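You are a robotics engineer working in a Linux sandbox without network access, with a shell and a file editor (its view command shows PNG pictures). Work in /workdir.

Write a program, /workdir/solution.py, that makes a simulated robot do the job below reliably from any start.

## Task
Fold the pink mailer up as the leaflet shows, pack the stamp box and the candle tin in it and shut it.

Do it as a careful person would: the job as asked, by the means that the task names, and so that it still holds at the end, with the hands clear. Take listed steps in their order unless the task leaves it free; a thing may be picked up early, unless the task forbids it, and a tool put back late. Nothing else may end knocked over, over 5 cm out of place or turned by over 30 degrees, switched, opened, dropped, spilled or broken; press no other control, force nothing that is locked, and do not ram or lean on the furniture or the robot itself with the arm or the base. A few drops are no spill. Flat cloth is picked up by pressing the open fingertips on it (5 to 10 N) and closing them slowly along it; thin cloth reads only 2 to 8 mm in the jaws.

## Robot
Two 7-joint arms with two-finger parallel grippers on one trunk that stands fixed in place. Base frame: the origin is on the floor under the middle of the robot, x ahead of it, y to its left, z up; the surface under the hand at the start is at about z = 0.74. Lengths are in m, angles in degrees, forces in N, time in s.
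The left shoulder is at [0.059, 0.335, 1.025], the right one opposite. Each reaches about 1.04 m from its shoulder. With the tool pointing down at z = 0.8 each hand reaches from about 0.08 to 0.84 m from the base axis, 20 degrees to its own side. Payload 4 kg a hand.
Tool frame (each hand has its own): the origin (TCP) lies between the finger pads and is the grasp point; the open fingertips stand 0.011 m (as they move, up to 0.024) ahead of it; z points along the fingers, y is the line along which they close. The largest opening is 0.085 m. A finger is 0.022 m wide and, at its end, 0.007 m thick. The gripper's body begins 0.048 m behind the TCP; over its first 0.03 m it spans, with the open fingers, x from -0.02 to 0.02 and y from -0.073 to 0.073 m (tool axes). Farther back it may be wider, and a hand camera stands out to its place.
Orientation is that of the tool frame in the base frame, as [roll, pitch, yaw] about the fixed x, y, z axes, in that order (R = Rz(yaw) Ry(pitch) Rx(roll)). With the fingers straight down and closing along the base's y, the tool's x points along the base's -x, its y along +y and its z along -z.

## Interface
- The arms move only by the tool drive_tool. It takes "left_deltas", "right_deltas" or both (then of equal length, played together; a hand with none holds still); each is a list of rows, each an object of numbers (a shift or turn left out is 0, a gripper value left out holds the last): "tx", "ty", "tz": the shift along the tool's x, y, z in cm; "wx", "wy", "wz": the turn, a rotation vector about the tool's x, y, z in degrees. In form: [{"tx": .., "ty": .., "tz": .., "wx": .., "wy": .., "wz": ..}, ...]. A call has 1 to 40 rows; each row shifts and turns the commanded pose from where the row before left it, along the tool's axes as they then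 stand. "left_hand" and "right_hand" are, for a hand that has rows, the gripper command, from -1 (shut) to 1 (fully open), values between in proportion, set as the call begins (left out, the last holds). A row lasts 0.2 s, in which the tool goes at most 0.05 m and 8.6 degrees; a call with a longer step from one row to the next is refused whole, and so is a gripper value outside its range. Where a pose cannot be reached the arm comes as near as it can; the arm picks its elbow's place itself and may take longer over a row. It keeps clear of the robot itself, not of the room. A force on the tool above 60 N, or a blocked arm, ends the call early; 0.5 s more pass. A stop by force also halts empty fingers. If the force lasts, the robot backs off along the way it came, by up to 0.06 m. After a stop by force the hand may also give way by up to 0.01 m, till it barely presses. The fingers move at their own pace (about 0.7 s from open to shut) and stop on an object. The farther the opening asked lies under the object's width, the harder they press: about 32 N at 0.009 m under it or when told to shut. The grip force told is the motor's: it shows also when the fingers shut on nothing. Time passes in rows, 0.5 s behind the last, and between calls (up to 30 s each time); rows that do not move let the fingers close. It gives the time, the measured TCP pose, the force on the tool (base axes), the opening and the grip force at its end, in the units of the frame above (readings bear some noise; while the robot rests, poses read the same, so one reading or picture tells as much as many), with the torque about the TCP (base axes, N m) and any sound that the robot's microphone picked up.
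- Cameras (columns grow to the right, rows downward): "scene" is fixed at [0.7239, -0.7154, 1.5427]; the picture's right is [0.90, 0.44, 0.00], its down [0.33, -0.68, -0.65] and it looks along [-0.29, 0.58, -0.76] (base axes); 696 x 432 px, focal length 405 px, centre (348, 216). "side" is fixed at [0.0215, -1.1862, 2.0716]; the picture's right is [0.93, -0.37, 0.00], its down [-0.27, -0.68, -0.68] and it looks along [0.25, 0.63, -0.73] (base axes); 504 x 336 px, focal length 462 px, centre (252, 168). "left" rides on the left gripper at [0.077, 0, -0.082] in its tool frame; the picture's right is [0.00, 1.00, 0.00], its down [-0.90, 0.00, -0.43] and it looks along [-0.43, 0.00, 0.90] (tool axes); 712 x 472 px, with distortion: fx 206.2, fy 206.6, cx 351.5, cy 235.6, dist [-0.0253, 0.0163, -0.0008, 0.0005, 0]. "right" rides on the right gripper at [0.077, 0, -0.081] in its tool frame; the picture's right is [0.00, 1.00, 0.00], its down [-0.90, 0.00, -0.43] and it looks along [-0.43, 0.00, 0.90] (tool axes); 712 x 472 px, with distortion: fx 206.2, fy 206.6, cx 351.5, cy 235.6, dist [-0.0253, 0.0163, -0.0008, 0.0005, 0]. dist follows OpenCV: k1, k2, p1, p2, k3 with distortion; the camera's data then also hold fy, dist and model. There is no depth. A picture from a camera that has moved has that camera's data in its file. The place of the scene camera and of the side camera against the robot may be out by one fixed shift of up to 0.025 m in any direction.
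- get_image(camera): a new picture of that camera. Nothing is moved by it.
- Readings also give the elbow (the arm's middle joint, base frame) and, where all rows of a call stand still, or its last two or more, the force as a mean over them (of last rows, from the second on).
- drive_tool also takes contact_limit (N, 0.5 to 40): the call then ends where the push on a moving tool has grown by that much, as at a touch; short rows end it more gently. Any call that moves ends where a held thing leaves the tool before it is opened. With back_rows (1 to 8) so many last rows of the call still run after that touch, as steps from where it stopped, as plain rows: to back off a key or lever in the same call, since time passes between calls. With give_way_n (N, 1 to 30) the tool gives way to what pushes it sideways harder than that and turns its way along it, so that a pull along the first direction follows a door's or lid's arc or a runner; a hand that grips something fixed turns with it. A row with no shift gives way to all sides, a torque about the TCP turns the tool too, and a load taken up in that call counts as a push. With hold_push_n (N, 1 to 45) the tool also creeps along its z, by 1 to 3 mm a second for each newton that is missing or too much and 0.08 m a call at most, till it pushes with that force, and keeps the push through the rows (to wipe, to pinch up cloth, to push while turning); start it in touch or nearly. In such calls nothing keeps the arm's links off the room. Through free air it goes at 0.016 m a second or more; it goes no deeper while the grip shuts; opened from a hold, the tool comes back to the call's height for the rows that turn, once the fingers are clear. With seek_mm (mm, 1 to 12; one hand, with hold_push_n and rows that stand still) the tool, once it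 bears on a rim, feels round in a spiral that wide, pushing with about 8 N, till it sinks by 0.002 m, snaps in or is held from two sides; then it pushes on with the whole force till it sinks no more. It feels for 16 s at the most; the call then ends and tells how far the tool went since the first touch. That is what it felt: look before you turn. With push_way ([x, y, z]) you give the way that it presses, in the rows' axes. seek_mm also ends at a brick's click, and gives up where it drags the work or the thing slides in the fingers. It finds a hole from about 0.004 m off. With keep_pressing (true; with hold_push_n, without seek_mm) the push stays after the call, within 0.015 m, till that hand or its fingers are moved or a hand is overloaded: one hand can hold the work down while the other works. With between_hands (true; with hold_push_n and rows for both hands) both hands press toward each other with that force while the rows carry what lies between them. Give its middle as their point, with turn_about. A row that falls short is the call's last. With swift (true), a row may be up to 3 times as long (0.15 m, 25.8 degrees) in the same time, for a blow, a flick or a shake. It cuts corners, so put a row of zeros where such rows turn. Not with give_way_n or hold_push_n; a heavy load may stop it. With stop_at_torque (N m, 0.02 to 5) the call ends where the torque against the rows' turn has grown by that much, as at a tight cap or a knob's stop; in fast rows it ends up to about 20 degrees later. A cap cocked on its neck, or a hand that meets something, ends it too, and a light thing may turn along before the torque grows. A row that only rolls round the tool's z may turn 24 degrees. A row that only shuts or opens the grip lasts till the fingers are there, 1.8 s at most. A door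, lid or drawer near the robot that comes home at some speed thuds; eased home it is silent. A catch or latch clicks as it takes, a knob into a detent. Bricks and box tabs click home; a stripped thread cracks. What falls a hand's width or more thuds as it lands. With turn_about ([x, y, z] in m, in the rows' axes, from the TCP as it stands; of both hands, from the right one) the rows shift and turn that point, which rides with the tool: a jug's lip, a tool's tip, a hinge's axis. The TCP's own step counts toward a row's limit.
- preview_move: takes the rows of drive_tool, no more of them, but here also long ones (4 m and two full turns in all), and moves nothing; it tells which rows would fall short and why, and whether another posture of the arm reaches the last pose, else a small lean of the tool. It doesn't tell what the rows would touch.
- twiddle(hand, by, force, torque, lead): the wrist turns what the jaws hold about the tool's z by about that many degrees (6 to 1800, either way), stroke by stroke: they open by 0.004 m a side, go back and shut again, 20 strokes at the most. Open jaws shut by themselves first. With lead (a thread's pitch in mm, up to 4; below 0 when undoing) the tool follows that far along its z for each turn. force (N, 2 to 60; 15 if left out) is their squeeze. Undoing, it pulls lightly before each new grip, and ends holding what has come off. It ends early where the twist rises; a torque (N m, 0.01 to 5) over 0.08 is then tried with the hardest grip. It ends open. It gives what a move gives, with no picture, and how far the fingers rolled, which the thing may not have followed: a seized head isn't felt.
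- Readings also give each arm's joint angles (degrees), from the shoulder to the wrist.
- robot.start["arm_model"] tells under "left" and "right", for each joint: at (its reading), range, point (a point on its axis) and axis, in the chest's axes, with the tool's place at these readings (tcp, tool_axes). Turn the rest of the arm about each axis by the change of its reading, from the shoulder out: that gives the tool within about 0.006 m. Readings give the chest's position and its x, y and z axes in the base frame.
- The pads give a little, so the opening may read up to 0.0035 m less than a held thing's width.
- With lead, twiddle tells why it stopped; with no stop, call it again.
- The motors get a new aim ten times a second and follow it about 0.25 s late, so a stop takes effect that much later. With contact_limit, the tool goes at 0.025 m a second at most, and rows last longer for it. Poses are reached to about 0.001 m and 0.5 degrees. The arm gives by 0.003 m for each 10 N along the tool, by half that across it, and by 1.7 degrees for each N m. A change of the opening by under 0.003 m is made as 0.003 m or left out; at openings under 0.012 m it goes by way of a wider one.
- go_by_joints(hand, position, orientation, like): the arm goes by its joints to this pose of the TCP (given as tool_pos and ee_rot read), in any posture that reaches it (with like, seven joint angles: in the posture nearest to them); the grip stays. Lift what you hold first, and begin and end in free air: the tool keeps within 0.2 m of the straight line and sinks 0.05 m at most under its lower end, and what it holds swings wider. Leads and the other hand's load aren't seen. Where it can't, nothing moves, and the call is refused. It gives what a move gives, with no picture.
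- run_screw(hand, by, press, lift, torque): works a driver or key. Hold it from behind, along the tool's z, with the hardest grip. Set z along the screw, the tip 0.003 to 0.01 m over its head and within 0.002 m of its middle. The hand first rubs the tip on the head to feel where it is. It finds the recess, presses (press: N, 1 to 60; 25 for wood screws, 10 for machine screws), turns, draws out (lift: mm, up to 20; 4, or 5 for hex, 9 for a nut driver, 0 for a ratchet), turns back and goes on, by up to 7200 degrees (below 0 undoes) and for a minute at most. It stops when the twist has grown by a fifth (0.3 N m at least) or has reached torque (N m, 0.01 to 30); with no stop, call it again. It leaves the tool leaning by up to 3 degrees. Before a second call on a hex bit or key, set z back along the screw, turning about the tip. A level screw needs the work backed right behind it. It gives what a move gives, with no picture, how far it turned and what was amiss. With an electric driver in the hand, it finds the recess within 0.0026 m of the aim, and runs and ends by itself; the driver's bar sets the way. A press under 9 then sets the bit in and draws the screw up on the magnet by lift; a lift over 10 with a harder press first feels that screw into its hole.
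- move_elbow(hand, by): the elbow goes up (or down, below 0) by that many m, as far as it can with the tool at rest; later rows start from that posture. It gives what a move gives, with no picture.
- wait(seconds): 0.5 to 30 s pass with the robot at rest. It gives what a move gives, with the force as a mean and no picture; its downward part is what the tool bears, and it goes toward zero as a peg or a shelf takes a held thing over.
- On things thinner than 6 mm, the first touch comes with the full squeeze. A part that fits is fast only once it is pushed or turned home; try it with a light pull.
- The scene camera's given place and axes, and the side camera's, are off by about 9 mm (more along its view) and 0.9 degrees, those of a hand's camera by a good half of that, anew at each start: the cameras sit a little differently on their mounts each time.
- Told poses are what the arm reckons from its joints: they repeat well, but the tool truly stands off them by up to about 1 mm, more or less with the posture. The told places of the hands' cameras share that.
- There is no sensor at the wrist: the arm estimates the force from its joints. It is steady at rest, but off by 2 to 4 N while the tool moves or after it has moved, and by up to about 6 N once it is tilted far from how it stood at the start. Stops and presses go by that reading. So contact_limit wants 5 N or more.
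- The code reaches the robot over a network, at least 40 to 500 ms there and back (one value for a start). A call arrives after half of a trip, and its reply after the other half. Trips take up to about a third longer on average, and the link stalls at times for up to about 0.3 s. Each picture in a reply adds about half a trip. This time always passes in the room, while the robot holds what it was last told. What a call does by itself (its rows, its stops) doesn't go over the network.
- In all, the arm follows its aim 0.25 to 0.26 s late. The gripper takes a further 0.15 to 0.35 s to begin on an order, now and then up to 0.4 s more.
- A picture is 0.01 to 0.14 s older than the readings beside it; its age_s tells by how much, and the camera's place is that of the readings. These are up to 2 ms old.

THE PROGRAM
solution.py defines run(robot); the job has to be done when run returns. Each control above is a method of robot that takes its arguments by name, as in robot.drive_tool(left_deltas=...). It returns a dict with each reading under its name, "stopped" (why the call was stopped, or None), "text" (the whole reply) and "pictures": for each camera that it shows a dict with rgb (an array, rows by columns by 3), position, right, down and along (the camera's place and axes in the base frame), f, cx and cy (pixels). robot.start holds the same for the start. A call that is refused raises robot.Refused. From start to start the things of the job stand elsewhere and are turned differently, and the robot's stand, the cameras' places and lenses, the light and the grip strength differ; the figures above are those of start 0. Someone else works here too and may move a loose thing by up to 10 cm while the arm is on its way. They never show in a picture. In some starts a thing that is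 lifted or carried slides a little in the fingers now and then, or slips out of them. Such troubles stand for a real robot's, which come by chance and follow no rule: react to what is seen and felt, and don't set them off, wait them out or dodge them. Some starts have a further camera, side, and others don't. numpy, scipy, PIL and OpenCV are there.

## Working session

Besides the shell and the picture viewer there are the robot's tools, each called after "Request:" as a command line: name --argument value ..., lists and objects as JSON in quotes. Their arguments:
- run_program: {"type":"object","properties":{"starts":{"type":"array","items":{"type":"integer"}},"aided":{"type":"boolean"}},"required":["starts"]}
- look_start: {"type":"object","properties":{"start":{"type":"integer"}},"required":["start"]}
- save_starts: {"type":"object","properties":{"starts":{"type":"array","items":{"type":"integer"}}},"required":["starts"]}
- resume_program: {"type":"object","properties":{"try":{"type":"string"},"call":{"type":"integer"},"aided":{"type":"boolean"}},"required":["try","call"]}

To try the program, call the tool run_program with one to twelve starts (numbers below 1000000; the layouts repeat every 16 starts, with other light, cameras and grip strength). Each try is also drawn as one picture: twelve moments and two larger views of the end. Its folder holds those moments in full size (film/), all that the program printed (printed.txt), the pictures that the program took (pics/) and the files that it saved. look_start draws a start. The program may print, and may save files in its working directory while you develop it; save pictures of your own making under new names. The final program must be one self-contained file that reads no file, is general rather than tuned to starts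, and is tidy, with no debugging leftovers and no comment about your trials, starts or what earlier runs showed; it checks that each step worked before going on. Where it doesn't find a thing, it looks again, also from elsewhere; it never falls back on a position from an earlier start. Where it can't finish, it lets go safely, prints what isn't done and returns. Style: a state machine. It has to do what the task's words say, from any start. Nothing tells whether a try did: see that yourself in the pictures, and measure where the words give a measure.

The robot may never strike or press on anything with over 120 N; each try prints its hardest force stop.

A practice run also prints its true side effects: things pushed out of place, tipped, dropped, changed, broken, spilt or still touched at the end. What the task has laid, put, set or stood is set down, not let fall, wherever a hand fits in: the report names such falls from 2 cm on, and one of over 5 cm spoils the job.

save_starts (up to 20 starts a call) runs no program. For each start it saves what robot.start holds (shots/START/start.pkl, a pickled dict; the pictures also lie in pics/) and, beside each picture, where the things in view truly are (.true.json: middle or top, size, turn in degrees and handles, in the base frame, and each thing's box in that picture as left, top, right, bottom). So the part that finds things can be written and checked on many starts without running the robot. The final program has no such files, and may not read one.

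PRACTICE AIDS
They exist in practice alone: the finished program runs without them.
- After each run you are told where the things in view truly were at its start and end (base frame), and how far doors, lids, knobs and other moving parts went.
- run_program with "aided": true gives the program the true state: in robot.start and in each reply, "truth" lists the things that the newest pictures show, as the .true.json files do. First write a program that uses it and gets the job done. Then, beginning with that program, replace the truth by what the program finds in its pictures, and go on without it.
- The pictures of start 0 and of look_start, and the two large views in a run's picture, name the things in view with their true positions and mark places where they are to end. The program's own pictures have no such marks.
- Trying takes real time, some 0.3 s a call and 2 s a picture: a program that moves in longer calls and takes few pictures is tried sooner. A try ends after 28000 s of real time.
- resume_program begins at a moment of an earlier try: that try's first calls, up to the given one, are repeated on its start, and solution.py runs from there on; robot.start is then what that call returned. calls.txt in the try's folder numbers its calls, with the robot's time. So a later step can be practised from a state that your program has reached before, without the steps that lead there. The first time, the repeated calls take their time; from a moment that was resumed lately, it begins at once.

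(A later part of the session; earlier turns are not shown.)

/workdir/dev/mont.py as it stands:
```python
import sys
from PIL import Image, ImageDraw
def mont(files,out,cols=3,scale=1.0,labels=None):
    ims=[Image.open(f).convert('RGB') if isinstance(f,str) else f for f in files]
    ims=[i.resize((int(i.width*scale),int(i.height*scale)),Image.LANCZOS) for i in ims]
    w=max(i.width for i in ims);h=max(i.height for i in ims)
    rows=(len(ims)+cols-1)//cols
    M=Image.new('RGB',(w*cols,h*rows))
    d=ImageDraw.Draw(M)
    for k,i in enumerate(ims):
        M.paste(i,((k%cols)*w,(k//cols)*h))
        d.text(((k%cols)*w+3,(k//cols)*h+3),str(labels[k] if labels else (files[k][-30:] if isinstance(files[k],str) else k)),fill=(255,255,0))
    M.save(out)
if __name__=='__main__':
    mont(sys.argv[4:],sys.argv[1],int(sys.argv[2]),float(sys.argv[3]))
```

```bash
cd /workdir; ls runs/028_start7/pics | grep png | tail -12 | tr '\n' ' '; f=$(ls runs/028_start7/pics/*left.png | tail -1); g=$(ls runs/028_start7/pics/*right.png | tail -1); h=$(ls runs/028_start7/pics/*scene.png | tail -1); k=$(ls runs/028_start7/pics/*side.png | tail -1); python3 dev/mont.py dev/m.png 2 1 $f $g $h $k; tail -1 runs/028_start7/calls.txt
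```

```text
278_right.png 281_right.png 287_right.png 290_scene.png 291_right.png 294_scene.png 295_left.png 296_right.png 308_scene.png 309_right.png 310_left.png 311_side.png 264 451.8 s get_image
```

View /workdir/dev/m.png

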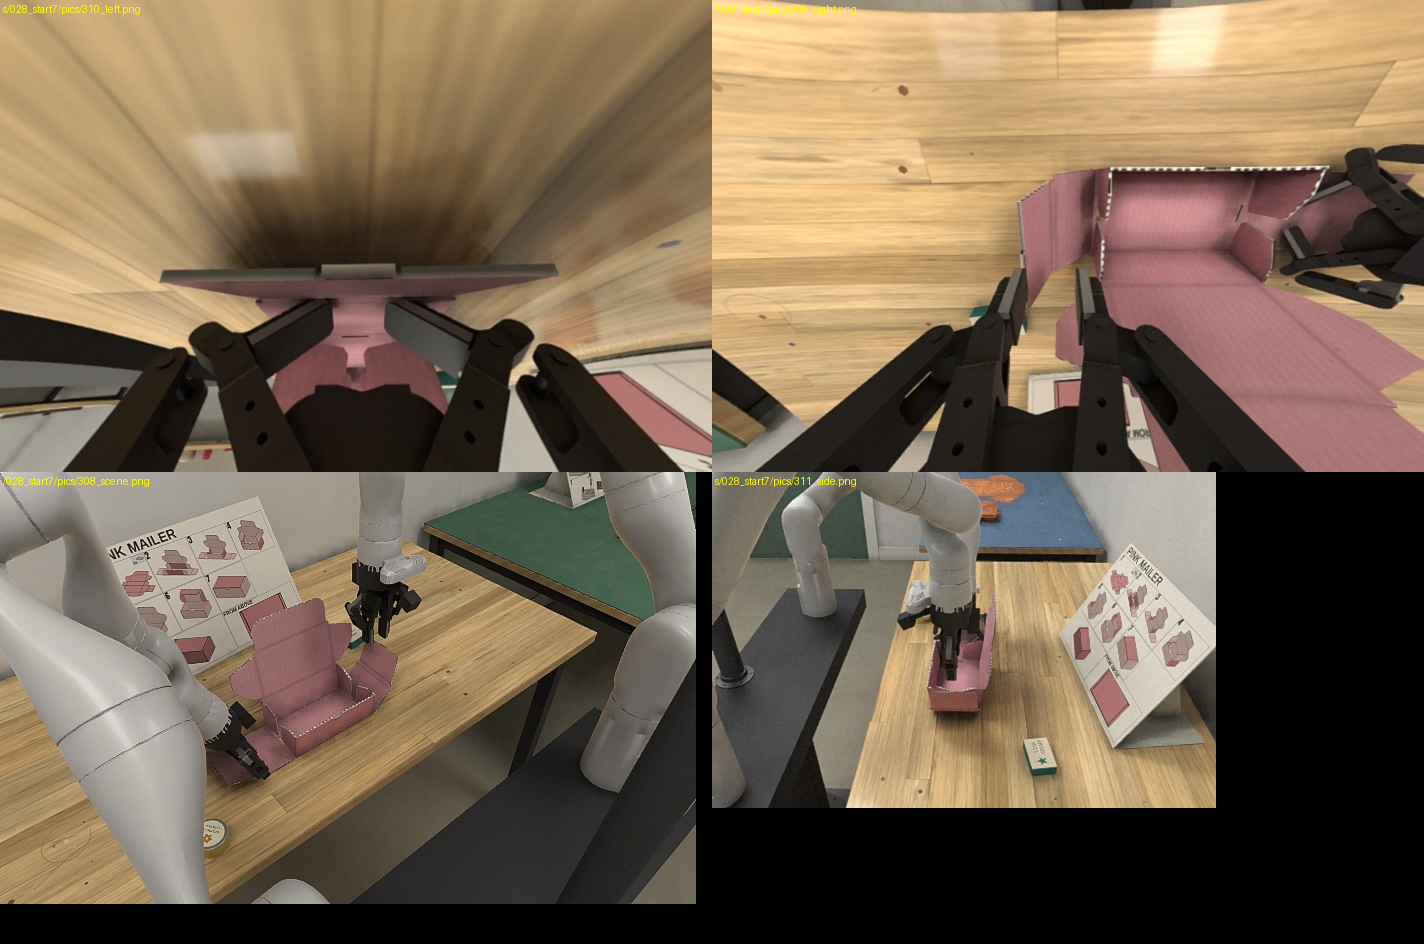

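```bash
cd /workdir; ls; ls runs | tail; cat dev/lib3.py; cat dev/steps.py; cat dev/mk dev/l
```

```text
__pycache__
dev
pics
runs
shots
solution.py
start0
019_start7
020_start7
021_start7
022_start7
023_start7
024_start7
025_start7
026_start7
027_start7
028_start7
import numpy as np, cv2, time, pickle
from scipy.spatial.transform import Rotation as Rot
np.set_printoptions(precision=1,suppress=True,linewidth=200)
LOG=open('log.txt','w')
def log(*a): print(*a,file=LOG,flush=True)
def rpy(a): return Rot.from_euler('xyz',a,degrees=True).as_matrix()
def Rz(a): return Rot.from_euler('z',a,degrees=True).as_matrix()
def Ry(a): return Rot.from_euler('y',a,degrees=True).as_matrix()
def Rx(a): return Rot.from_euler('x',a,degrees=True).as_matrix()
def sind(a): return np.sin(np.radians(a))
def cosd(a): return np.cos(np.radians(a))
DOWN=np.diag([-1.,1,-1]); UP=np.array([0,0,1.])
def tool(cam,lx=0,ly=0): return Ry(lx)@Rx(-ly)@Rz(cam+180)@DOWN
def row(p0,R0,p1,R1):
    d=R0.T@(p1-p0)/10; w=Rot.from_matrix(R0.T@R1).as_rotvec(degrees=True)
    return dict(tx=float(d[0]),ty=float(d[1]),tz=float(d[2]),wx=float(w[0]),wy=float(w[1]),wz=float(w[2]))
def tip_ahead(w):
    y=37-(85-w)/2
    return 11+np.sqrt(57.5**2-y*y)-44
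SHORT={'front wall':'F','back wall':'B','lid':'Lid','tuck flap':'T','left front ear':'lfe','right front ear':'rfe','left back ear':'lbe','right back ear':'rbe','left outer wall':'lo','right outer wall':'ro','left wall top':'lt','right wall top':'rt','left inner wall':'li','right inner wall':'ri','left lid wing':'lw','right lid wing':'rw'}
H=('left','right')
class Bot:
    def __init__(s,robot):
        s.r=robot; s.last=robot.start; s.cmd={}; s.open={}; s.head={}; s.T={}; s.n=0
        for h in H:
            s.cmd[h]=s.pose(h); s.open[h]=s.last[h+'_width']*1000
            x=s.cmd[h][1][:,0]; s.head[h]=(np.degrees(np.arctan2(x[1],x[0]))+210)%360-210
            if h=='right' and s.head[h]<-140 and s.last['right_joint angles'][6]>0: s.head[h]+=360
        s.note(robot.start); s.frame()
    def note(s,r):
        s.seen={t['name']:t for t in r.get('truth',[])}; s.T.update(s.seen)
    def pose(s,h): return np.array(s.last[h+'_tool_pos'])*1000,rpy(s.last[h+'_ee_rot'])
    def frame(s):
        m=s.T['pink mailer']; s.o=np.array([m['centre'][0]*1000,m['centre'][1]*1000,740]); s.yaw=m['yaw']
        K={'front wall':(0,-51.5),'back wall':(0,51.5),'left outer wall':(-93.3,0),'right outer wall':(93.3,0)}
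        for sd,sg in (('left',-1),('right',1)):
            t=s.seen.get(f'pink mailer {sd} outer wall')
            if t and abs(t['now'])<4: K[sd+' wall top']=(156.3*sg,0); K[sd+' inner wall']=(163.2*sg,0)
        K={k:v for k,v in K.items() if 'pink mailer '+k in s.seen}
        if len(K)>=2 and 'pink mailer' in s.seen:
            a=np.array([(0,0)]+list(K.values())); c=np.array([m['centre'][:2]]+[s.seen['pink mailer '+k]['pivot'][:2] for k in K])*1000
            za=(a-a.mean(0))@[1,1j]; zc=(c-c.mean(0))@[1,1j]; W=(abs(za)**2).sum()
            y=np.degrees(np.angle((zc*za.conj()).sum())); y=s.yaw+np.clip(y-s.yaw,-.5,.5)*W/(W+8000)
            s.yaw=y; s.o[:2]=c.mean(0)-Rz(y)[:2,:2]@a.mean(0)
        s.M=Rz(s.yaw)
    def tip(s,h):
        p,R=s.pose(h); return (p+R[:,2]*tip_ahead(s.open[h])-s.o)@s.M
    def drive(s,**k):
        s.last=s.r.drive_tool(**k); s.note(s.last); s.n+=1
        t=s.last['text'].split('\n')[-1]
        if not t.startswith('chest axes') and 'held thing left' not in t and 'as was asked' not in t: log('   TEXT',t)
        for k,v in s.last.items():
            if 'sound' in k or 'hear' in k: log('   SOUND',v)
        return s.last
    def state(s,h):
        p,R=s.cmd[h]; R=s.M.T@R; up=-R[:,2]
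        ly=np.degrees(np.arcsin(up[1])); lx=np.degrees(np.arctan2(up[0],up[2]))
        x=(Ry(lx)@Rx(-ly)).T@R[:,0]; hd=np.degrees(np.arctan2(x[1],x[0])); ref=s.head[h]-s.yaw
        return np.r_[(p-s.o)@s.M+R[:,2]*tip_ahead(s.open[h]),ref+(hd-ref+180)%360-180,lx,ly]
    def go(s,left=None,right=None,step=45,astep=8,lw=None,rw=None,free=False,**kw):
        paths={h:v for h,v in (('left',left),('right',right)) if v is not None}; ex={}
        for h,w in (('left',lw),('right',rw)):
            if w is not None: s.open[h]=w; ex[h+'_hand']=float(np.clip(w/85*2-1,-1,1))
        rows={h:[] for h in paths}; cur={h:s.cmd[h] for h in paths}; q0={h:s.state(h) for h in paths}
        for k in range(max(len(v) for v in paths.values())):
            tg={};n=1
            for h,v in paths.items():
                q=np.array(v[min(k,len(v)-1)],float); d=q-q0[h]; tg[h]=q
                n=max(n,int(np.ceil(max(np.linalg.norm(d[:3])/step,np.linalg.norm(d[3:])/astep)-1e-6)))
            for h,q1 in tg.items():
                for i in range(1,n+1):
                    q=q0[h]+(q1-q0[h])*i/n; R=s.M@tool(*q[3:]); p=s.o+s.M@q[:3]-R[:,2]*tip_ahead(s.open[h])
                    rows[h].append(row(*cur[h],p,R)); cur[h]=(p,R)
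                q0[h]=q1
        for h in paths: s.head[h]=q0[h][3]+s.yaw
        N=len(next(iter(rows.values())))
        for i in range(0,N,40):
            r=s.drive(**{h+'_deltas':v[i:i+40] for h,v in rows.items()},**ex,**kw)
            if r['stopped']: break
        for h in paths:
            s.cmd[h]=cur[h]; p,R=s.pose(h)
            e=np.linalg.norm(cur[h][0]-p); w=Rot.from_matrix(cur[h][1].T@R); ea=np.degrees(w.magnitude())
            if r['stopped'] or 'hold_push_n' in kw or e>16 or ea>5:
                s.cmd[h]=(p,R)
                if not r['stopped'] and 'hold_push_n' not in kw:
                    log('SHORT',h,round(e,1),round(ea,1),r['left_joint angles'],r['right_joint angles']); raise SystemExit
            elif free:
                if e>4: log('   drift',h,round(e,1),round(ea,1))
                s.cmd[h]=(cur[h][0]+(p-cur[h][0])*.75,cur[h][1]@Rot.from_rotvec(w.as_rotvec()*.5).as_matrix())
        if r['stopped'] and 'contact_limit' not in kw: log('STOP',r['stopped']); raise SystemExit
        return r
    def mv(s,h,path,w=None,**k): return s.go(**{h:path,h[0]+'w':w},**k)
    def force(s,h): return np.array(s.last[h+'_ft_force'])@s.M
    def st(s,tag,*hs,j=False):
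        A=s.seen; m=s.T['pink mailer']
        log(f"[{s.n}] {tag}",*[f"{h[0]}:{s.tip(h)} F{s.force(h)}"+(f" w{s.last[h+'_width']*1000:.1f}" if s.open[h]<30 and s.last[h+'_width']>0.0005 else '')+(f" j{np.round(s.last[h+'_joint angles']).astype(int)}" if j else '') for h in hs],'|',' '.join(f"{v}={A['pink mailer '+k]['now']:.0f}" for k,v in SHORT.items() if 'pink mailer '+k in A and abs(A['pink mailer '+k]['now'])>1.5),'| at',((np.array(m['centre'])*1000-s.o)@s.M)[:2].round(),m['yaw'],m['tilt'] or '')
    def look(s,*cams):
        for c in cams or ('scene',): s.note(s.r.get_image(camera=c)); s.n+=1
    def wait(s,t): s.last=s.r.wait(seconds=t); s.note(s.last); s.n+=1
    def sync(s,*hs):
        for h in hs or H: s.cmd[h]=s.pose(h)
    def touch(s,h,depth=14):
        q=s.state(h); q[2]-=depth; s.mv(h,[q],contact_limit=6,step=2); return s.tip(h)[2]
    def hold(s,h,x,y,o,n=35,z=110,w=0,top=0,pull=(0,0)):
        s.mv(h,[(x,y,z,*o),(x,y,top+16,*o)],w=w,free=True); s.mv(h,[(x,y,top+13,*o)],free=True); f0=s.force(h); s.touch(h)
        R=s.pose(h)[1]; k=dict(hold_push_n=n,push_way=[float(v) for v in R.T@[0,0,-1]],keep_pressing=True)
        s.drive(**{h+'_deltas':[{}]*4},**k)
        for i in range(3):
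            d=np.r_[(s.force(h)-f0)[:2]+pull,0]
            if np.linalg.norm(d)<2.5: break
            s.drive(**{h+'_deltas':[row(np.zeros(3),R,s.M@d/1.9/3,R)]*3+[{}]},**k)
        s.sync(h); s.st('hold',h,j=True); s.frame()
    def unhold(s,h,z=110):
        s.drive(**{h+'_deltas':[row(np.zeros(3),s.pose(h)[1],UP*14*1.0,s.pose(h)[1])]*3}); s.sync(h)
        q=s.state(h); q[2]=z; s.mv(h,[q],free=True); s.frame()
def drag(b,cx,cy,yaw,ptsL,ptsR,n=12):
    V=(90,0,0)
    b.go(left=[(*ptsL,50,*V),(*ptsL,8,*V)],right=[(*ptsR,50,*V),(*ptsR,8,*V)],free=True)
    b.drive(left_deltas=[{}]*3,right_deltas=[{}]*3,hold_push_n=n); b.sync()
    z=[b.tip(h)[2] for h in H]
    d=(np.array([cx,cy,740])-b.o)@b.M*1.15; da=(yaw-b.yaw)*1.15
    P=[[(*(d*t+Rz(da*t)@[*p,0])[:2],zz,90+da*t,0,0) for t in np.linspace(0,1,6)[1:]] for p,zz in zip((ptsL,ptsR),z)]
    b.go(left=P[0],right=P[1],step=8,hold_push_n=n); b.st('dragged',*H)
    b.go(left=[(*P[0][-1][:2],60,*P[0][-1][3:])],right=[(*P[1][-1][:2],60,*P[1][-1][3:])],free=True); b.frame()
class Plane:
    """poses in the vertical plane through a point of a crease; r outward from the floor's middle"""
    def __init__(s,u,side,head): s.u=np.array([*u,0.]); s.c=np.array([*side,0.]); s.head=head
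    def at(s,r,z,lean=0,off=0):
        # the point that lies `off` outward of the middle between the fingertips is put at (r, z)
        p=s.c+s.u*(r-off*cosd(lean))+UP*(z+off*sind(lean))
        return (*p,s.head,*(s.u[:2]*lean))

def way(b,h,v): return [float(x) for x in b.pose(h)[1].T@b.M@np.array(v,float)]
def edge_lift(b,h,P,r0,L,n=16,top=84):
    lean=-2; off=-11
    b.mv(h,[P.at(r0+L+7,80,lean,off)],w=0,free=True)
    b.mv(h,[P.at(r0+L+7,7,lean,off)],free=True); b.touch(h)
    z=b.tip(h)[2]; b.st(f'table z={z:.1f}',h,j=True)
    b.mv(h,[P.at(r0+L-2,z-1,lean,off)],step=5)
    b.drive(**{h+'_deltas':[{}]*4},hold_push_n=n,push_way=way(b,h,-P.u)); b.sync(h); b.st('edge',h)
    e=(b.tip(h)-P.c)@P.u+off-L
    A=lambda a,pen=0,dz=0: P.at(e+(L-pen)*cosd(a),z+(L-pen)*sind(a)-dz,lean,off)
    b.mv(h,[A(a) for a in (4,8,12,16,20,25)],step=5,hold_push_n=n,push_way=way(b,h,-P.u)); b.st('25',h)
    b.mv(h,[A(35,-1),A(45,-3,1),A(55,-5,4)],step=8); b.st('55',h)
    b.mv(h,[A(70,-6,15),A(top,-6,21)],step=8); b.st('top',h)
    b.mv(h,[A(60,-6,15),A(35,-20,0)],step=15,free=True); b.st('released',h)
    b.mv(h,[A(35,-20,-50)],free=True)
def hand(s): return 'right' if s>0 else 'left'
def hd(s,a): return a if s>0 else 180-a
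def relook(b): b.look('scene','left','right'); b.frame()
def travel(b,h,q,z=200,w=None):
    a=b.state(h); a[2]=max(a[2],z); c=np.array(q,float); c[2]=max(c[2],z)
    b.mv(h,[a,c],free=True,w=w)
def park(b,h,z=200):
    s=1 if h=='right' else -1
    travel(b,h,(s*260,-30,z,b.state(h)[3],0,0),z)
def flat_stage(b):
    b.hold('left',-20,30,(180,-30,10),n=40,pull=(0,-7))
    P=Plane((0,-1),(-22,0),270); travel(b,'right',P.at(125,100,0,-11),100)
    edge_lift(b,'right',P,51.5,63); b.unhold('left')
    b.mv('right',[(200,-100,150,270,0,0),(250,0,150,0,0,0)],free=True); relook(b)
    inner_lift(b,1)
    b.mv('right',[(150,200,150,90,0,0)],free=True); relook(b)
    b.hold('left',0,135,(180,-25,-15),n=40,pull=(0,7))
    edge_lift(b,'right',Plane((0,1),(10,0),90),214.2,56); b.unhold('left')
    b.go(left=[(-250,0,150,180,0,0)],right=[(100,100,150,0,10,0)],free=True); relook(b)
    inner_lift(b,-1)
def inner_lift(b,s):
    o=hand(-s)
    b.hold(o,s*118,-22,(hd(-s,0),-s*30,0),n=35,pull=(s*6,0))
    edge_lift(b,hand(s),Plane((s,0),(0,-22),hd(s,0)),163.2,61,n=14,top=80); b.unhold(o)
def side_hold(b,s,n=35,pull=(0,0)):
    b.hold(hand(s),s*152,0,(hd(s,0),s*25,0),n=n,w=66,pull=pull)
def grab(b,h,P,r0,L,a0,z=30,w=40):
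    A=lambda a,pen,dz: P.at(r0+(L-pen)*cosd(a),L*sind(a)-dz,0,w/2)
    b.mv(h,[A(a0,-10,-60),A(a0,-10,14)],w=w,free=True)
    b.mv(h,[A(a0,2,14),A(60,1,16),A(80,0,22)],step=8); b.st('hooked',h)
    b.mv(h,[P.at(r0,z,0,0)],step=10); b.mv(h,[P.at(r0,z,0,0)]*5,w=0); b.st('pinched',h,j=True)
def back_carry(b):
    P=Plane((0,1),(-20,0),0); h='right'
    grab(b,h,P,214.2,56,44)
    C=lambda a: P.at(51.5+162*cosd(a),1.3+162*sind(a)+29,0)
    b.mv(h,[C(a) for a in (10,20,35,50,65,80,95,110,125,137)],step=14); b.st('carried',h,j=True)
    b.wait(3); b.mv(h,[C(a) for a in (120,105,90,74)],step=20); b.st('back',h)
    b.mv(h,[C(74)]*4,w=30); q=np.array(C(74)); q[2]+=50; b.mv(h,[q],free=True); b.look('scene','right'); b.st('released')
def back_over(b,top=157):
    P=Plane((0,1),(-30,0),90); h='right'
    def A(a,out=0,r=52):
        return P.at(51.5+r*cosd(a)+(1.3+out)*sind(a),1.3+r*sind(a)-(1.3+out)*cosd(a),np.clip(128-a,0,38),-11)
    q=np.array(A(70,28)); q2=q+[260,0,0,0,0,0]
    b.mv(h,[(230,90,240,0,0,0),(230,100,110,90,0,20),q2,q],w=0,free=True); b.st('behind',h,j=True)
    for aa in ((70,85),(100,115),(130,140),(150,top)): b.mv(h,[A(a) for a in aa],step=10); b.st(aa[-1],h)
    b.wait(8); b.look('scene','right'); b.st('held',h,j=True)
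    b.mv(h,[A(a) for a in (140,120,100,85)]+[q],step=14); b.mv(h,[q2,(230,80,140,90,0,0)],free=True); b.look('scene','right'); b.st('back done')
def front_over(b,top=157):
    P=Plane((0,-1),(-30,0),270); h='right'
    b.mv(h,[(230,-120,160,180,0,0),(150,-130,140,270,0,0),P.at(108,100,0,-11)],w=0,free=True)
    A=lambda a,r=52: P.at(51.5+r*cosd(a)+1.3*sind(a),1.3+r*sind(a)-1.3*cosd(a),0,-11)
    b.mv(h,[P.at(106,32,0,-11)],free=True)
    b.mv(h,[A(a) for a in (70,90,110,120,130,140,150,top)],step=10); b.st('over',h,j=True)
    b.wait(8); b.look('right'); b.st('held',h)
    b.mv(h,[A(a) for a in (130,110,90,70)],step=14); b.mv(h,[P.at(90,110,0,0)],free=True); b.look('scene','right'); b.st('front done')
def box_head(s): return 270 if s>0 else -90
EAR={1:[(-34,39,38,14,-15),(0,39,38,14,-15),(30,38,39,6,-15),(60,37,37,-6,-20),(90,36,30,-14,-30),(120,36,20,-18,-40),(140,36,13,-19,-45),(165,36,8,-20,-45)],
    -1:[(-40,37,8,-18,270),(0,37,10,-18,270),(30,37,18,-15,270),(60,36,27,-12,270),(90,36,32,-8,270),(120,36,33,-3,270),(140,36,33,3,270),(165,36,33,8,270)]}
def ear_pose(s,f,a,z=12):
    T=np.array(EAR[f],float); R,lx,ly,head=[np.interp(a,T[:,0],T[:,k]) for k in (1,2,3,4)]
    M=tool(head,lx,ly); n=np.array([sind(a),f*cosd(a),0]); sup=1.3+11*abs(M[:,0]@n)+6.5*abs(M[:,1]@n)
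    be=a-np.degrees(np.arcsin(sup/R))
    return (s*(90+R*cosd(be)),f*(51.5-R*sind(be)),z,hd(s,head),s*lx,ly)
def ear(b,s,f,top=160):
    h=hand(s); a0=EAR[f][0][0]; q=np.array(ear_pose(s,f,a0))
    home(b,h,q[3]); b.look(h); b.frame()
    if f>0: pre=[q+[s*110,-20,130,0,-s*20,-13],q+[s*50,0,50,0,0,0]]
    else: pre=[q+[s*60,0,130,0,0,0],q+[0,0,40,0,0,0]]
    b.mv(h,pre,w=0,free=True); b.mv(h,[q],free=True); b.st(f'ear {s} {f}',h,j=True)
    b.mv(h,[ear_pose(s,f,a) for a in (*range(-15,151,15),top)],step=10)
    b.wait(8); b.look(h); b.st('held',h,j=True)
    b.mv(h,[ear_pose(s,f,a) for a in (140,120,100,80)],step=14)
    q=np.array(ear_pose(s,f,80)); b.mv(h,[q+[s*20,0,25,0,0,0],q+[s*100,-10,130,0,-s*20,0]],free=True); b.look('scene',h); b.st('ear done')
def floor_hold(b,s):
    b.hold(hand(s),s*25,-10,(box_head(s),s*10,-5),n=35)
def drag2(b,cx,cy,yaw,L,R,n=12,z=60,gain=1.15):
    b.go(left=[(*L[:2],z,*L[2:]),(*L[:2],10,*L[2:])],right=[(*R[:2],z,*R[2:]),(*R[:2],10,*R[2:])],lw=0,rw=0,free=True)
    b.drive(left_deltas=[{}]*4,right_deltas=[{}]*4,hold_push_n=n); b.sync()
    zz=[b.tip(h)[2] for h in H]
    d=(np.array([cx,cy,740])-b.o)@b.M*gain; da=(yaw-b.yaw)*gain
    P=[[(*(d*t+Rz(da*t)@[*p[:2],0])[:2],k,p[2]+da*t,*(Rz(da*t)@[*p[3:],0])[:2]) for t in np.linspace(0,1,6)[1:]] for p,k in zip((L,R),zz)]
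    b.go(left=P[0],right=P[1],step=8,hold_push_n=n); b.st('dragged',*H)
    b.go(left=[(*P[0][-1][:2],z+40,*P[0][-1][3:])],right=[(*P[1][-1][:2],z+40,*P[1][-1][3:])],free=True); relook(b)
def home(b,h,head,x=240,y=-40,z=220):
    s=1 if h=='right' else -1; m=hd(s,head)
    q=b.state(h)
    if q[2]<z-30: q[2]=z-30; b.mv(h,[q],free=True)
    R=b.M@tool(head); p=b.o+b.M@[s*x,y,z]-R[:,2]*tip_ahead(b.open[h])
    like=[15-.12*m,20,-.18*m,110,.07*m,55,-110+.94*m]
    b.last=b.r.go_by_joints(hand=h,position=list(p/1000),orientation=list(Rot.from_matrix(R).as_euler('xyz',degrees=True)),like=like); b.note(b.last); b.n+=1
    b.sync(h); b.head[h]=head+b.yaw; b.st('home',h,j=True)
def side_up(b,s):
    h=hand(s); P=Plane((s,0),(0,-5),box_head(s))
    grab(b,h,P,163.2,61,34,z=34)
    C=lambda a: P.at(93.3+69.5*cosd(a),1.3+69.5*sind(a)+33,0)
    for aa in ((10,20,30),(45,60),(75,88)): b.mv(h,[C(a) for a in aa],step=10); b.st(aa[-1],h)
    b.wait(3); b.mv(h,[C(a) for a in (70,50)],step=14); b.mv(h,[C(50)]*4,w=30); q=np.array(C(50)); q[2]+=50; b.mv(h,[q],free=True); b.look('scene',h); b.st('side up')
#!/bin/bash
cd /workdir; cat dev/lib3.py dev/steps.py > solution.py; echo 'def run(robot):
    b=Bot(robot); relook(b); b.st("ready",*H,j=True)' >> solution.py; sed 's/^/    /' >> solution.py; python3 -m py_compile solution.py
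#!/bin/bash
d=$(ls -d /workdir/runs/* | tail -1); echo $d; cut -c1-${1:-220} $d/log.txt; tail -5 $d/printed.txt | cut -c1-300
```

```bash
cd /workdir; ls runs/028_start7 runs/028_start7/film; tail -30 runs/028_start7/log.txt | cut -c1-250; tail -22 runs/028_start7/calls.txt | cut -c1-200; cat dev/coll.py; cat dev/cam.py; cat dev/mont.py
```

```text
runs/028_start7:
calls.txt
film
film.png
log.txt
pics
printed.txt
solution.py

runs/028_start7/film:
00_263s.png
01_277s.png
02_295s.png
03_330s.png
04_336s.png
05_348s.png
06_368s.png
07_385s.png
08_409s.png
09_431s.png
10_451s.png
11_452s.png
[3] ready l:[-205.3  -25.9  141.9] F[-1.8 -1.5  0. ] j[ 55  25  58 117 135 -47  29] r:[153.8  -3.6 110.8] F[-0.6  0.7  1. ] j[ -3  31 -10 109 -30  42 -73] | lfe=91 rfe=-17 rbe=-12 li=35 ri=34 | at [-0. -0.] -91.0 
[5] home l:[-239.8  -39.5  219.6] F[ 0.8  1.1 -0.3] j[  15   16    1  100    0   64 -103] | F=82 B=80 T=2 rfe=-17 rbe=-12 li=35 ri=34 | at [-0. -0.] -91.0 
[15] hold l:[-143.7    1.5  -14.9] F[ 1.3 -1.5 33.5] j[ -3  49 -16 109 -32  24 -67] | lfe=91 rfe=-17 lbe=92 rbe=-12 li=18 ri=34 | at [-1. -0.] -91.0 
[17] home r:[240.  -39.9 220. ] F[-1.3  0.9  0.9] j[  14   15    4  102   -1   63 -116] | F=82 B=80 lfe=91 rfe=-17 lbe=92 li=18 ri=34 | at [-0.  0.] -91.0 
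[20] ear 1 1 r:[113.6  83.2  11.4] F[1.  0.8 1.9] j[ -5  61 -11  75 -31  63 -84] | B=80 lfe=91 lbe=92 rbe=-12 li=18 ri=34 | at [-0.  0.] -91.0 
[23] held r:[62.7 27.1 11.5] F[-1.3  1.1  0.9] j[  2  50 -46 115 -88 -35 -70] | F=82 B=82 lfe=91 rfe=-17 lbe=92 rbe=154 li=18 | at [-0.  0.] -91.0 
[27] ear done | F=82 B=81 lfe=91 rfe=-17 lbe=92 li=18 ri=34 | at [-0.  0.] -91.0 
[29] home r:[240.1 -40.4 219.6] F[-0.9  0.4  0.5] j[-24  21 -48 100  17  66 150] | F=82 B=81 lfe=91 lbe=92 rbe=92 li=18 ri=34 | at [-0.  0.] -91.0 
[32] ear 1 -1 r:[107.  -84.3  12.2] F[ 0.  -0.4 -0.1] j[ 54  35  24 136  48 -12  93] | F=82 lfe=91 rfe=-17 lbe=92 rbe=92 li=18 ri=34 | at [-0.  0.] -91.0 
[35] held r:[ 63.5 -28.3  11.7] F[0.8 0.5 1.1] j[ 19  47  13 108 116 -50  46] | F=81 B=81 lfe=91 rfe=158 lbe=92 rbe=92 li=19 ri=34 | at [-0.  0.] -91.0 
[39] ear done | F=81 B=81 lfe=91 rfe=94 lbe=92 li=19 ri=34 | at [-0.  0.] -91.0 
[41] home r:[240.4 -40.1 220. ] F[-0.9  0.2  0.8] j[-23  21 -47 100  17  66 150] | F=81 B=81 lfe=91 rfe=94 lbe=92 li=19 ri=34 | at [-0.  0.] -91.0 
[44] ears | F=81 B=81 lfe=91 rfe=94 lbe=92 li=19 ri=34 | at [-0. -0.] -91.0 
[46] hooked r:[153.5  -4.1  38.2] F[ 0.7 -0.5  1.6] | lfe=91 rfe=94 lbe=92 rbe=92 ro=2 rt=10 li=19 ri=70 | at [-0. -0.] -91.0 
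[48] pinched r:[162.9  -4.5  34.4] F[-0.8  0.3  0.6] w2.9 j[ -2  43 -34 104  34  44 129] | lfe=91 rfe=94 lbe=92 rbe=92 ro=4 rt=11 li=19 ri=74 | at [-0. -0.] -91.0 
[49] 30 r:[156.1  -4.6  70. ] F[3.1 1.6 1.8] w2.9 | lfe=91 rfe=94 lbe=92 rbe=92 lo=4 ro=20 rt=8 li=19 ri=58 | at [-0. -0.] -91.0 4
[50] 60 r:[127.9  -4.7  96. ] F[ 1.5  2.1 -0.3] w2.9 | lfe=91 rfe=94 lbe=92 rbe=92 lo=2 ro=58 li=19 ri=29 | at [-0. -0.] -91.0 2
[51] 88 r:[ 96.3  -4.4 103.8] F[1.8 3.  0.1] w2.9 | lfe=91 rfe=94 lbe=92 rbe=92 lo=2 ro=86 rt=-3 li=19 ri=6 | at [-0. -0.] -91.0 2
[57] side up | lfe=91 rfe=94 lbe=92 rbe=92 ro=46 li=19 ri=27 | at [-0. -0.] -91.0 
243 421.2 s get_image
244 421.4 s get_image
245 422.4 s drive_tool
246 430.8 s go_by_joints
247 430.9 s get_image
248 431.0 s get_image
249 431.2 s get_image
250 433.1 s drive_tool
251 435.5 s drive_tool
252 436.5 s drive_tool
253 438.1 s drive_tool
254 439.9 s drive_tool
255 441.3 s drive_tool
256 442.7 s drive_tool
257 446.3 s wait
258 447.6 s drive_tool
259 449.4 s drive_tool
260 451.2 s drive_tool
261 451.3 s get_image
262 451.5 s get_image
263 451.6 s get_image
264 451.8 s get_image
import numpy as np
from scipy.spatial.transform import Rotation as Rot
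def Rz(a): return Rot.from_euler('z',a,degrees=True).as_matrix()
def Ry(a): return Rot.from_euler('y',a,degrees=True).as_matrix()
def Rx(a): return Rot.from_euler('x',a,degrees=True).as_matrix()
sind=lambda a: np.sin(np.radians(a)); cosd=lambda a: np.cos(np.radians(a))
DOWN=np.diag([-1.,1,-1])
def tool(cam,lx=0,ly=0): return Ry(lx)@Rx(-ly)@Rz(cam+180)@DOWN
def prism(poly,hx,d=4):
    P=[];poly=np.array(poly,float)
    for a,b in zip(poly,np.roll(poly,-1,0)):
        n=max(1,int(np.linalg.norm(b-a)/d))
        for t in np.arange(n)/n:
            for x in np.linspace(-hx,hx,max(3,int(2*hx/d/1.5))): P.append((x,*(a+(b-a)*t)))
    return np.array(P)
def link(a,b,r):
    a=np.array(a);b=np.array(b);u=(b-a)/np.linalg.norm(b-a);n=np.array([-u[1],u[0]])
    return [a-u*r*.7+n*r*.7,a+n*r,b+n*r,b+u*r*.7+n*r*.7,b+u*r,b+u*r*.7-n*r*.7,b-n*r,a-n*r,a-u*r*.7-n*r*.7,a-u*r]
def gripper(w):
    """points in tool axes from the fingertip centre; second value marks the fingertips"""
    y=37-(85-w)/2; J=np.array([13.2+y,60.9+np.sqrt(57.5**2-y*y)]); tip=J[1]+44.5
    C=J+[18,-6.5]; t=0.8*(85-w)/85; D=np.array([30.6+31.5*np.cos(t)+3.76*np.sin(t),54.9+31.5*np.sin(t)-3.76*np.cos(t)])
    f=[prism([(w/2,tip),(w/2+6.5,tip),(w/2+7.5,tip-19),(w/2,tip-19)],11,3)]
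    o=[prism([(w/2,tip-19),(w/2+7.5,tip-19),(w/2+12,tip-27),C+[5,4],C+[4,-5],J+[-5,-5],(w/2,tip-38)],13),prism(link(C,D,6),9),prism(link((13.2,60.9),J,6),19.5),prism(link((30.6,54.9),D,7),11)]
    f=np.vstack(f);o=np.vstack(o); f=np.vstack([f,f*[1,-1,1]]); o=np.vstack([o,o*[1,-1,1]])
    base=prism([(-40,0),(40,0),(40,60),(25,75),(-25,75),(-40,60)],30,6)
    a=np.radians(np.arange(0,360,12)); cyl=np.array([(42*np.cos(k),42*np.sin(k),z) for k in a for z in np.arange(-150,45,10)])
    cam=prism([(-46,63),(46,63),(46,23),(-46,23)],16.5,6)+[86.5,0,0]; vis=prism([(-46,13),(46,13),(46,-37),(-46,-37)],22,8)+[63,0,0]
    blk=prism([(-25,63),(25,63),(25,18),(-25,18)],14,6)+[-44,0,0]
    P=np.vstack([f,o,base,cyl,cam,vis,blk]); P[:,2]-=tip
    return P,np.arange(len(P))<len(f)
G={}
def hand(q,w=0):
    if w not in G: G[w]=gripper(w)
    P,m=G[w]; return P@tool(*q[3:]).T+np.array(q[:3]),m
def panels(A):
    """name -> (R, origin, polygon in the panel's own plane)"""
    out={'floor':(np.eye(3),np.array([0,0,1.3]),[(-93,-51.5),(93,-51.5),(93,51.5),(-93,51.5)])}
    def add(n,par,at,turn,poly):
        R,o,_=out[par]; out[n]=(R@Rz(turn)@Rx(A.get(n,0)),o+R@np.array([*at,0]),poly)
    rect=lambda h,L: [(-h,0),(h,0),(h,L),(-h,L)]
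    add('F','floor',(0,-51.5),180,rect(90,63)); add('B','floor',(0,51.5),0,rect(90,63)); add('Lid','B',(0,63),0,rect(82,100)); add('T','Lid',(0,100),0,rect(78,56))
    for s,c in ((1,'r'),(-1,'l')):
        add(c+'o','floor',(93.3*s,0),-90*s,rect(52,63)); add(c+'t',c+'o',(0,63),0,rect(52,7)); add(c+'i',c+'t',(0,7),0,rect(47,61))
        ear=[(2.5,0),(60.5,0),(60.5,25),(45,45),(2.5,45)]; wing=[(0,0),(3,18),(8,28),(26,43),(51,52),(76,54),(100,0)]
        add(c+'be','B',(90*s,0),-90*s,[(-s*h,e) for h,e in ear]); add(c+'fe','F',(-90*s,0),90*s,[(s*h,e) for h,e in ear]); add(c+'w','Lid',(82*s,0),-90*s,[(-s*h,e) for h,e in wing])
    return out
def pdist(P,pan):
    R,o,poly=pan; L=(P-o)@R; poly=np.array(poly,float); e=np.roll(poly,-1,0)-poly
    if np.sum(poly[:,0]*e[:,1]-poly[:,1]*e[:,0])<0: poly=poly[::-1]; e=np.roll(poly,-1,0)-poly
    n=np.c_[e[:,1],-e[:,0]]/np.linalg.norm(e,axis=1)[:,None]
    d=(L[:,:2]@n.T-(poly*n).sum(1)).max(1); z=np.abs(L[:,2])-1.3
    return np.hypot(np.maximum(d,0),np.maximum(z,0))+np.minimum(np.maximum(d,z),0)
def clear(q,A,w=0,work=(),skip=('floor',)):
    P,m=hand(q,w); out={'table':P[~m,2].min()}
    for n,p in panels(A).items():
        if n in skip: continue
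        d=pdist(P,p)
        if n in work: out[n+'*']=d[m].min(); out[n]=d[~m].min()
        else: out[n]=d.min()
    return out
def show(tag,q,A,w=0,work=(),lim=12):
    c=clear(q,A,w,work); print(tag,np.round(q).astype(int),' '.join(f'{k}={v:.0f}' for k,v in sorted(c.items(),key=lambda k:k[1]) if v<lim))
def wrist(q,x0,y0,s):
    p=np.array(q[:3])-tool(*q[3:])[:,2]*310
    return np.linalg.norm([x0+p[1]-59,y0-p[0]+s*335,740+p[2]-1025])
import numpy as np, cv2, json
from PIL import Image
def load(f):
    c=json.load(open(f.replace('.png','.json')))
    c={k:(np.array(v) if isinstance(v,list) else v) for k,v in c.items()}
    c['rgb']=np.array(Image.open(f).convert('RGB')); return c
def KD(c): return np.array([[c['f'],0,c['cx']],[0,c.get('fy',c['f']),c['cy']],[0,0,1.]]),np.array(c.get('dist',np.zeros(5)),float)
def Rc(c): return np.array([c['right'],c['down'],c['along']])
def ray(c,uv):
    K,D=KD(c); n=cv2.undistortPoints(np.array(uv,float).reshape(-1,1,2),K,D).reshape(-1,2)
    return np.c_[n,np.ones(len(n))]@Rc(c)
def onz(c,uv,z):
    r=ray(c,uv); return c['position']+r*((z-c['position'][2])/r[:,2])[:,None]
def proj(c,P):
    K,D=KD(c); q=(np.array(P,float).reshape(-1,3)-c['position'])@Rc(c).T
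    x=q[:,0]/q[:,2];y=q[:,1]/q[:,2];r2=x*x+y*y
    k=1+D[0]*r2+D[1]*r2*r2+D[4]*r2**3
    xd=x*k+2*D[2]*x*y+D[3]*(r2+2*x*x); yd=y*k+D[2]*(r2+2*y*y)+2*D[3]*x*y
    uv=np.c_[K[0,0]*xd+K[0,2],K[1,1]*yd+K[1,2]]
    uv[q[:,2]<=0]=-1e4
    return uv
def rect(c,o,u,v,ur,vr,res):
    us=np.arange(ur[0],ur[1],res); vs=np.arange(vr[1],vr[0],-res)
    U,V=np.meshgrid(us,vs); P=np.array(o)+U[...,None]*np.array(u)+V[...,None]*np.array(v)
    uv=proj(c,P).reshape(U.shape+(2,)).astype(np.float32)
    return cv2.remap(c['rgb'],uv[...,0],uv[...,1],cv2.INTER_CUBIC)
import sys
from PIL import Image, ImageDraw
def mont(files,out,cols=3,scale=1.0,labels=None):
    ims=[Image.open(f).convert('RGB') if isinstance(f,str) else f for f in files]
    ims=[i.resize((int(i.width*scale),int(i.height*scale)),Image.LANCZOS) for i in ims]
    w=max(i.width for i in ims);h=max(i.height for i in ims)
    rows=(len(ims)+cols-1)//cols
    M=Image.new('RGB',(w*cols,h*rows))
    d=ImageDraw.Draw(M)
    for k,i in enumerate(ims):
        M.paste(i,((k%cols)*w,(k//cols)*h))
        d.text(((k%cols)*w+3,(k//cols)*h+3),str(labels[k] if labels else (files[k][-30:] if isinstance(files[k],str) else k)),fill=(255,255,0))
    M.save(out)
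if __name__=='__main__':
    mont(sys.argv[4:],sys.argv[1],int(sys.argv[2]),float(sys.argv[3]))
```

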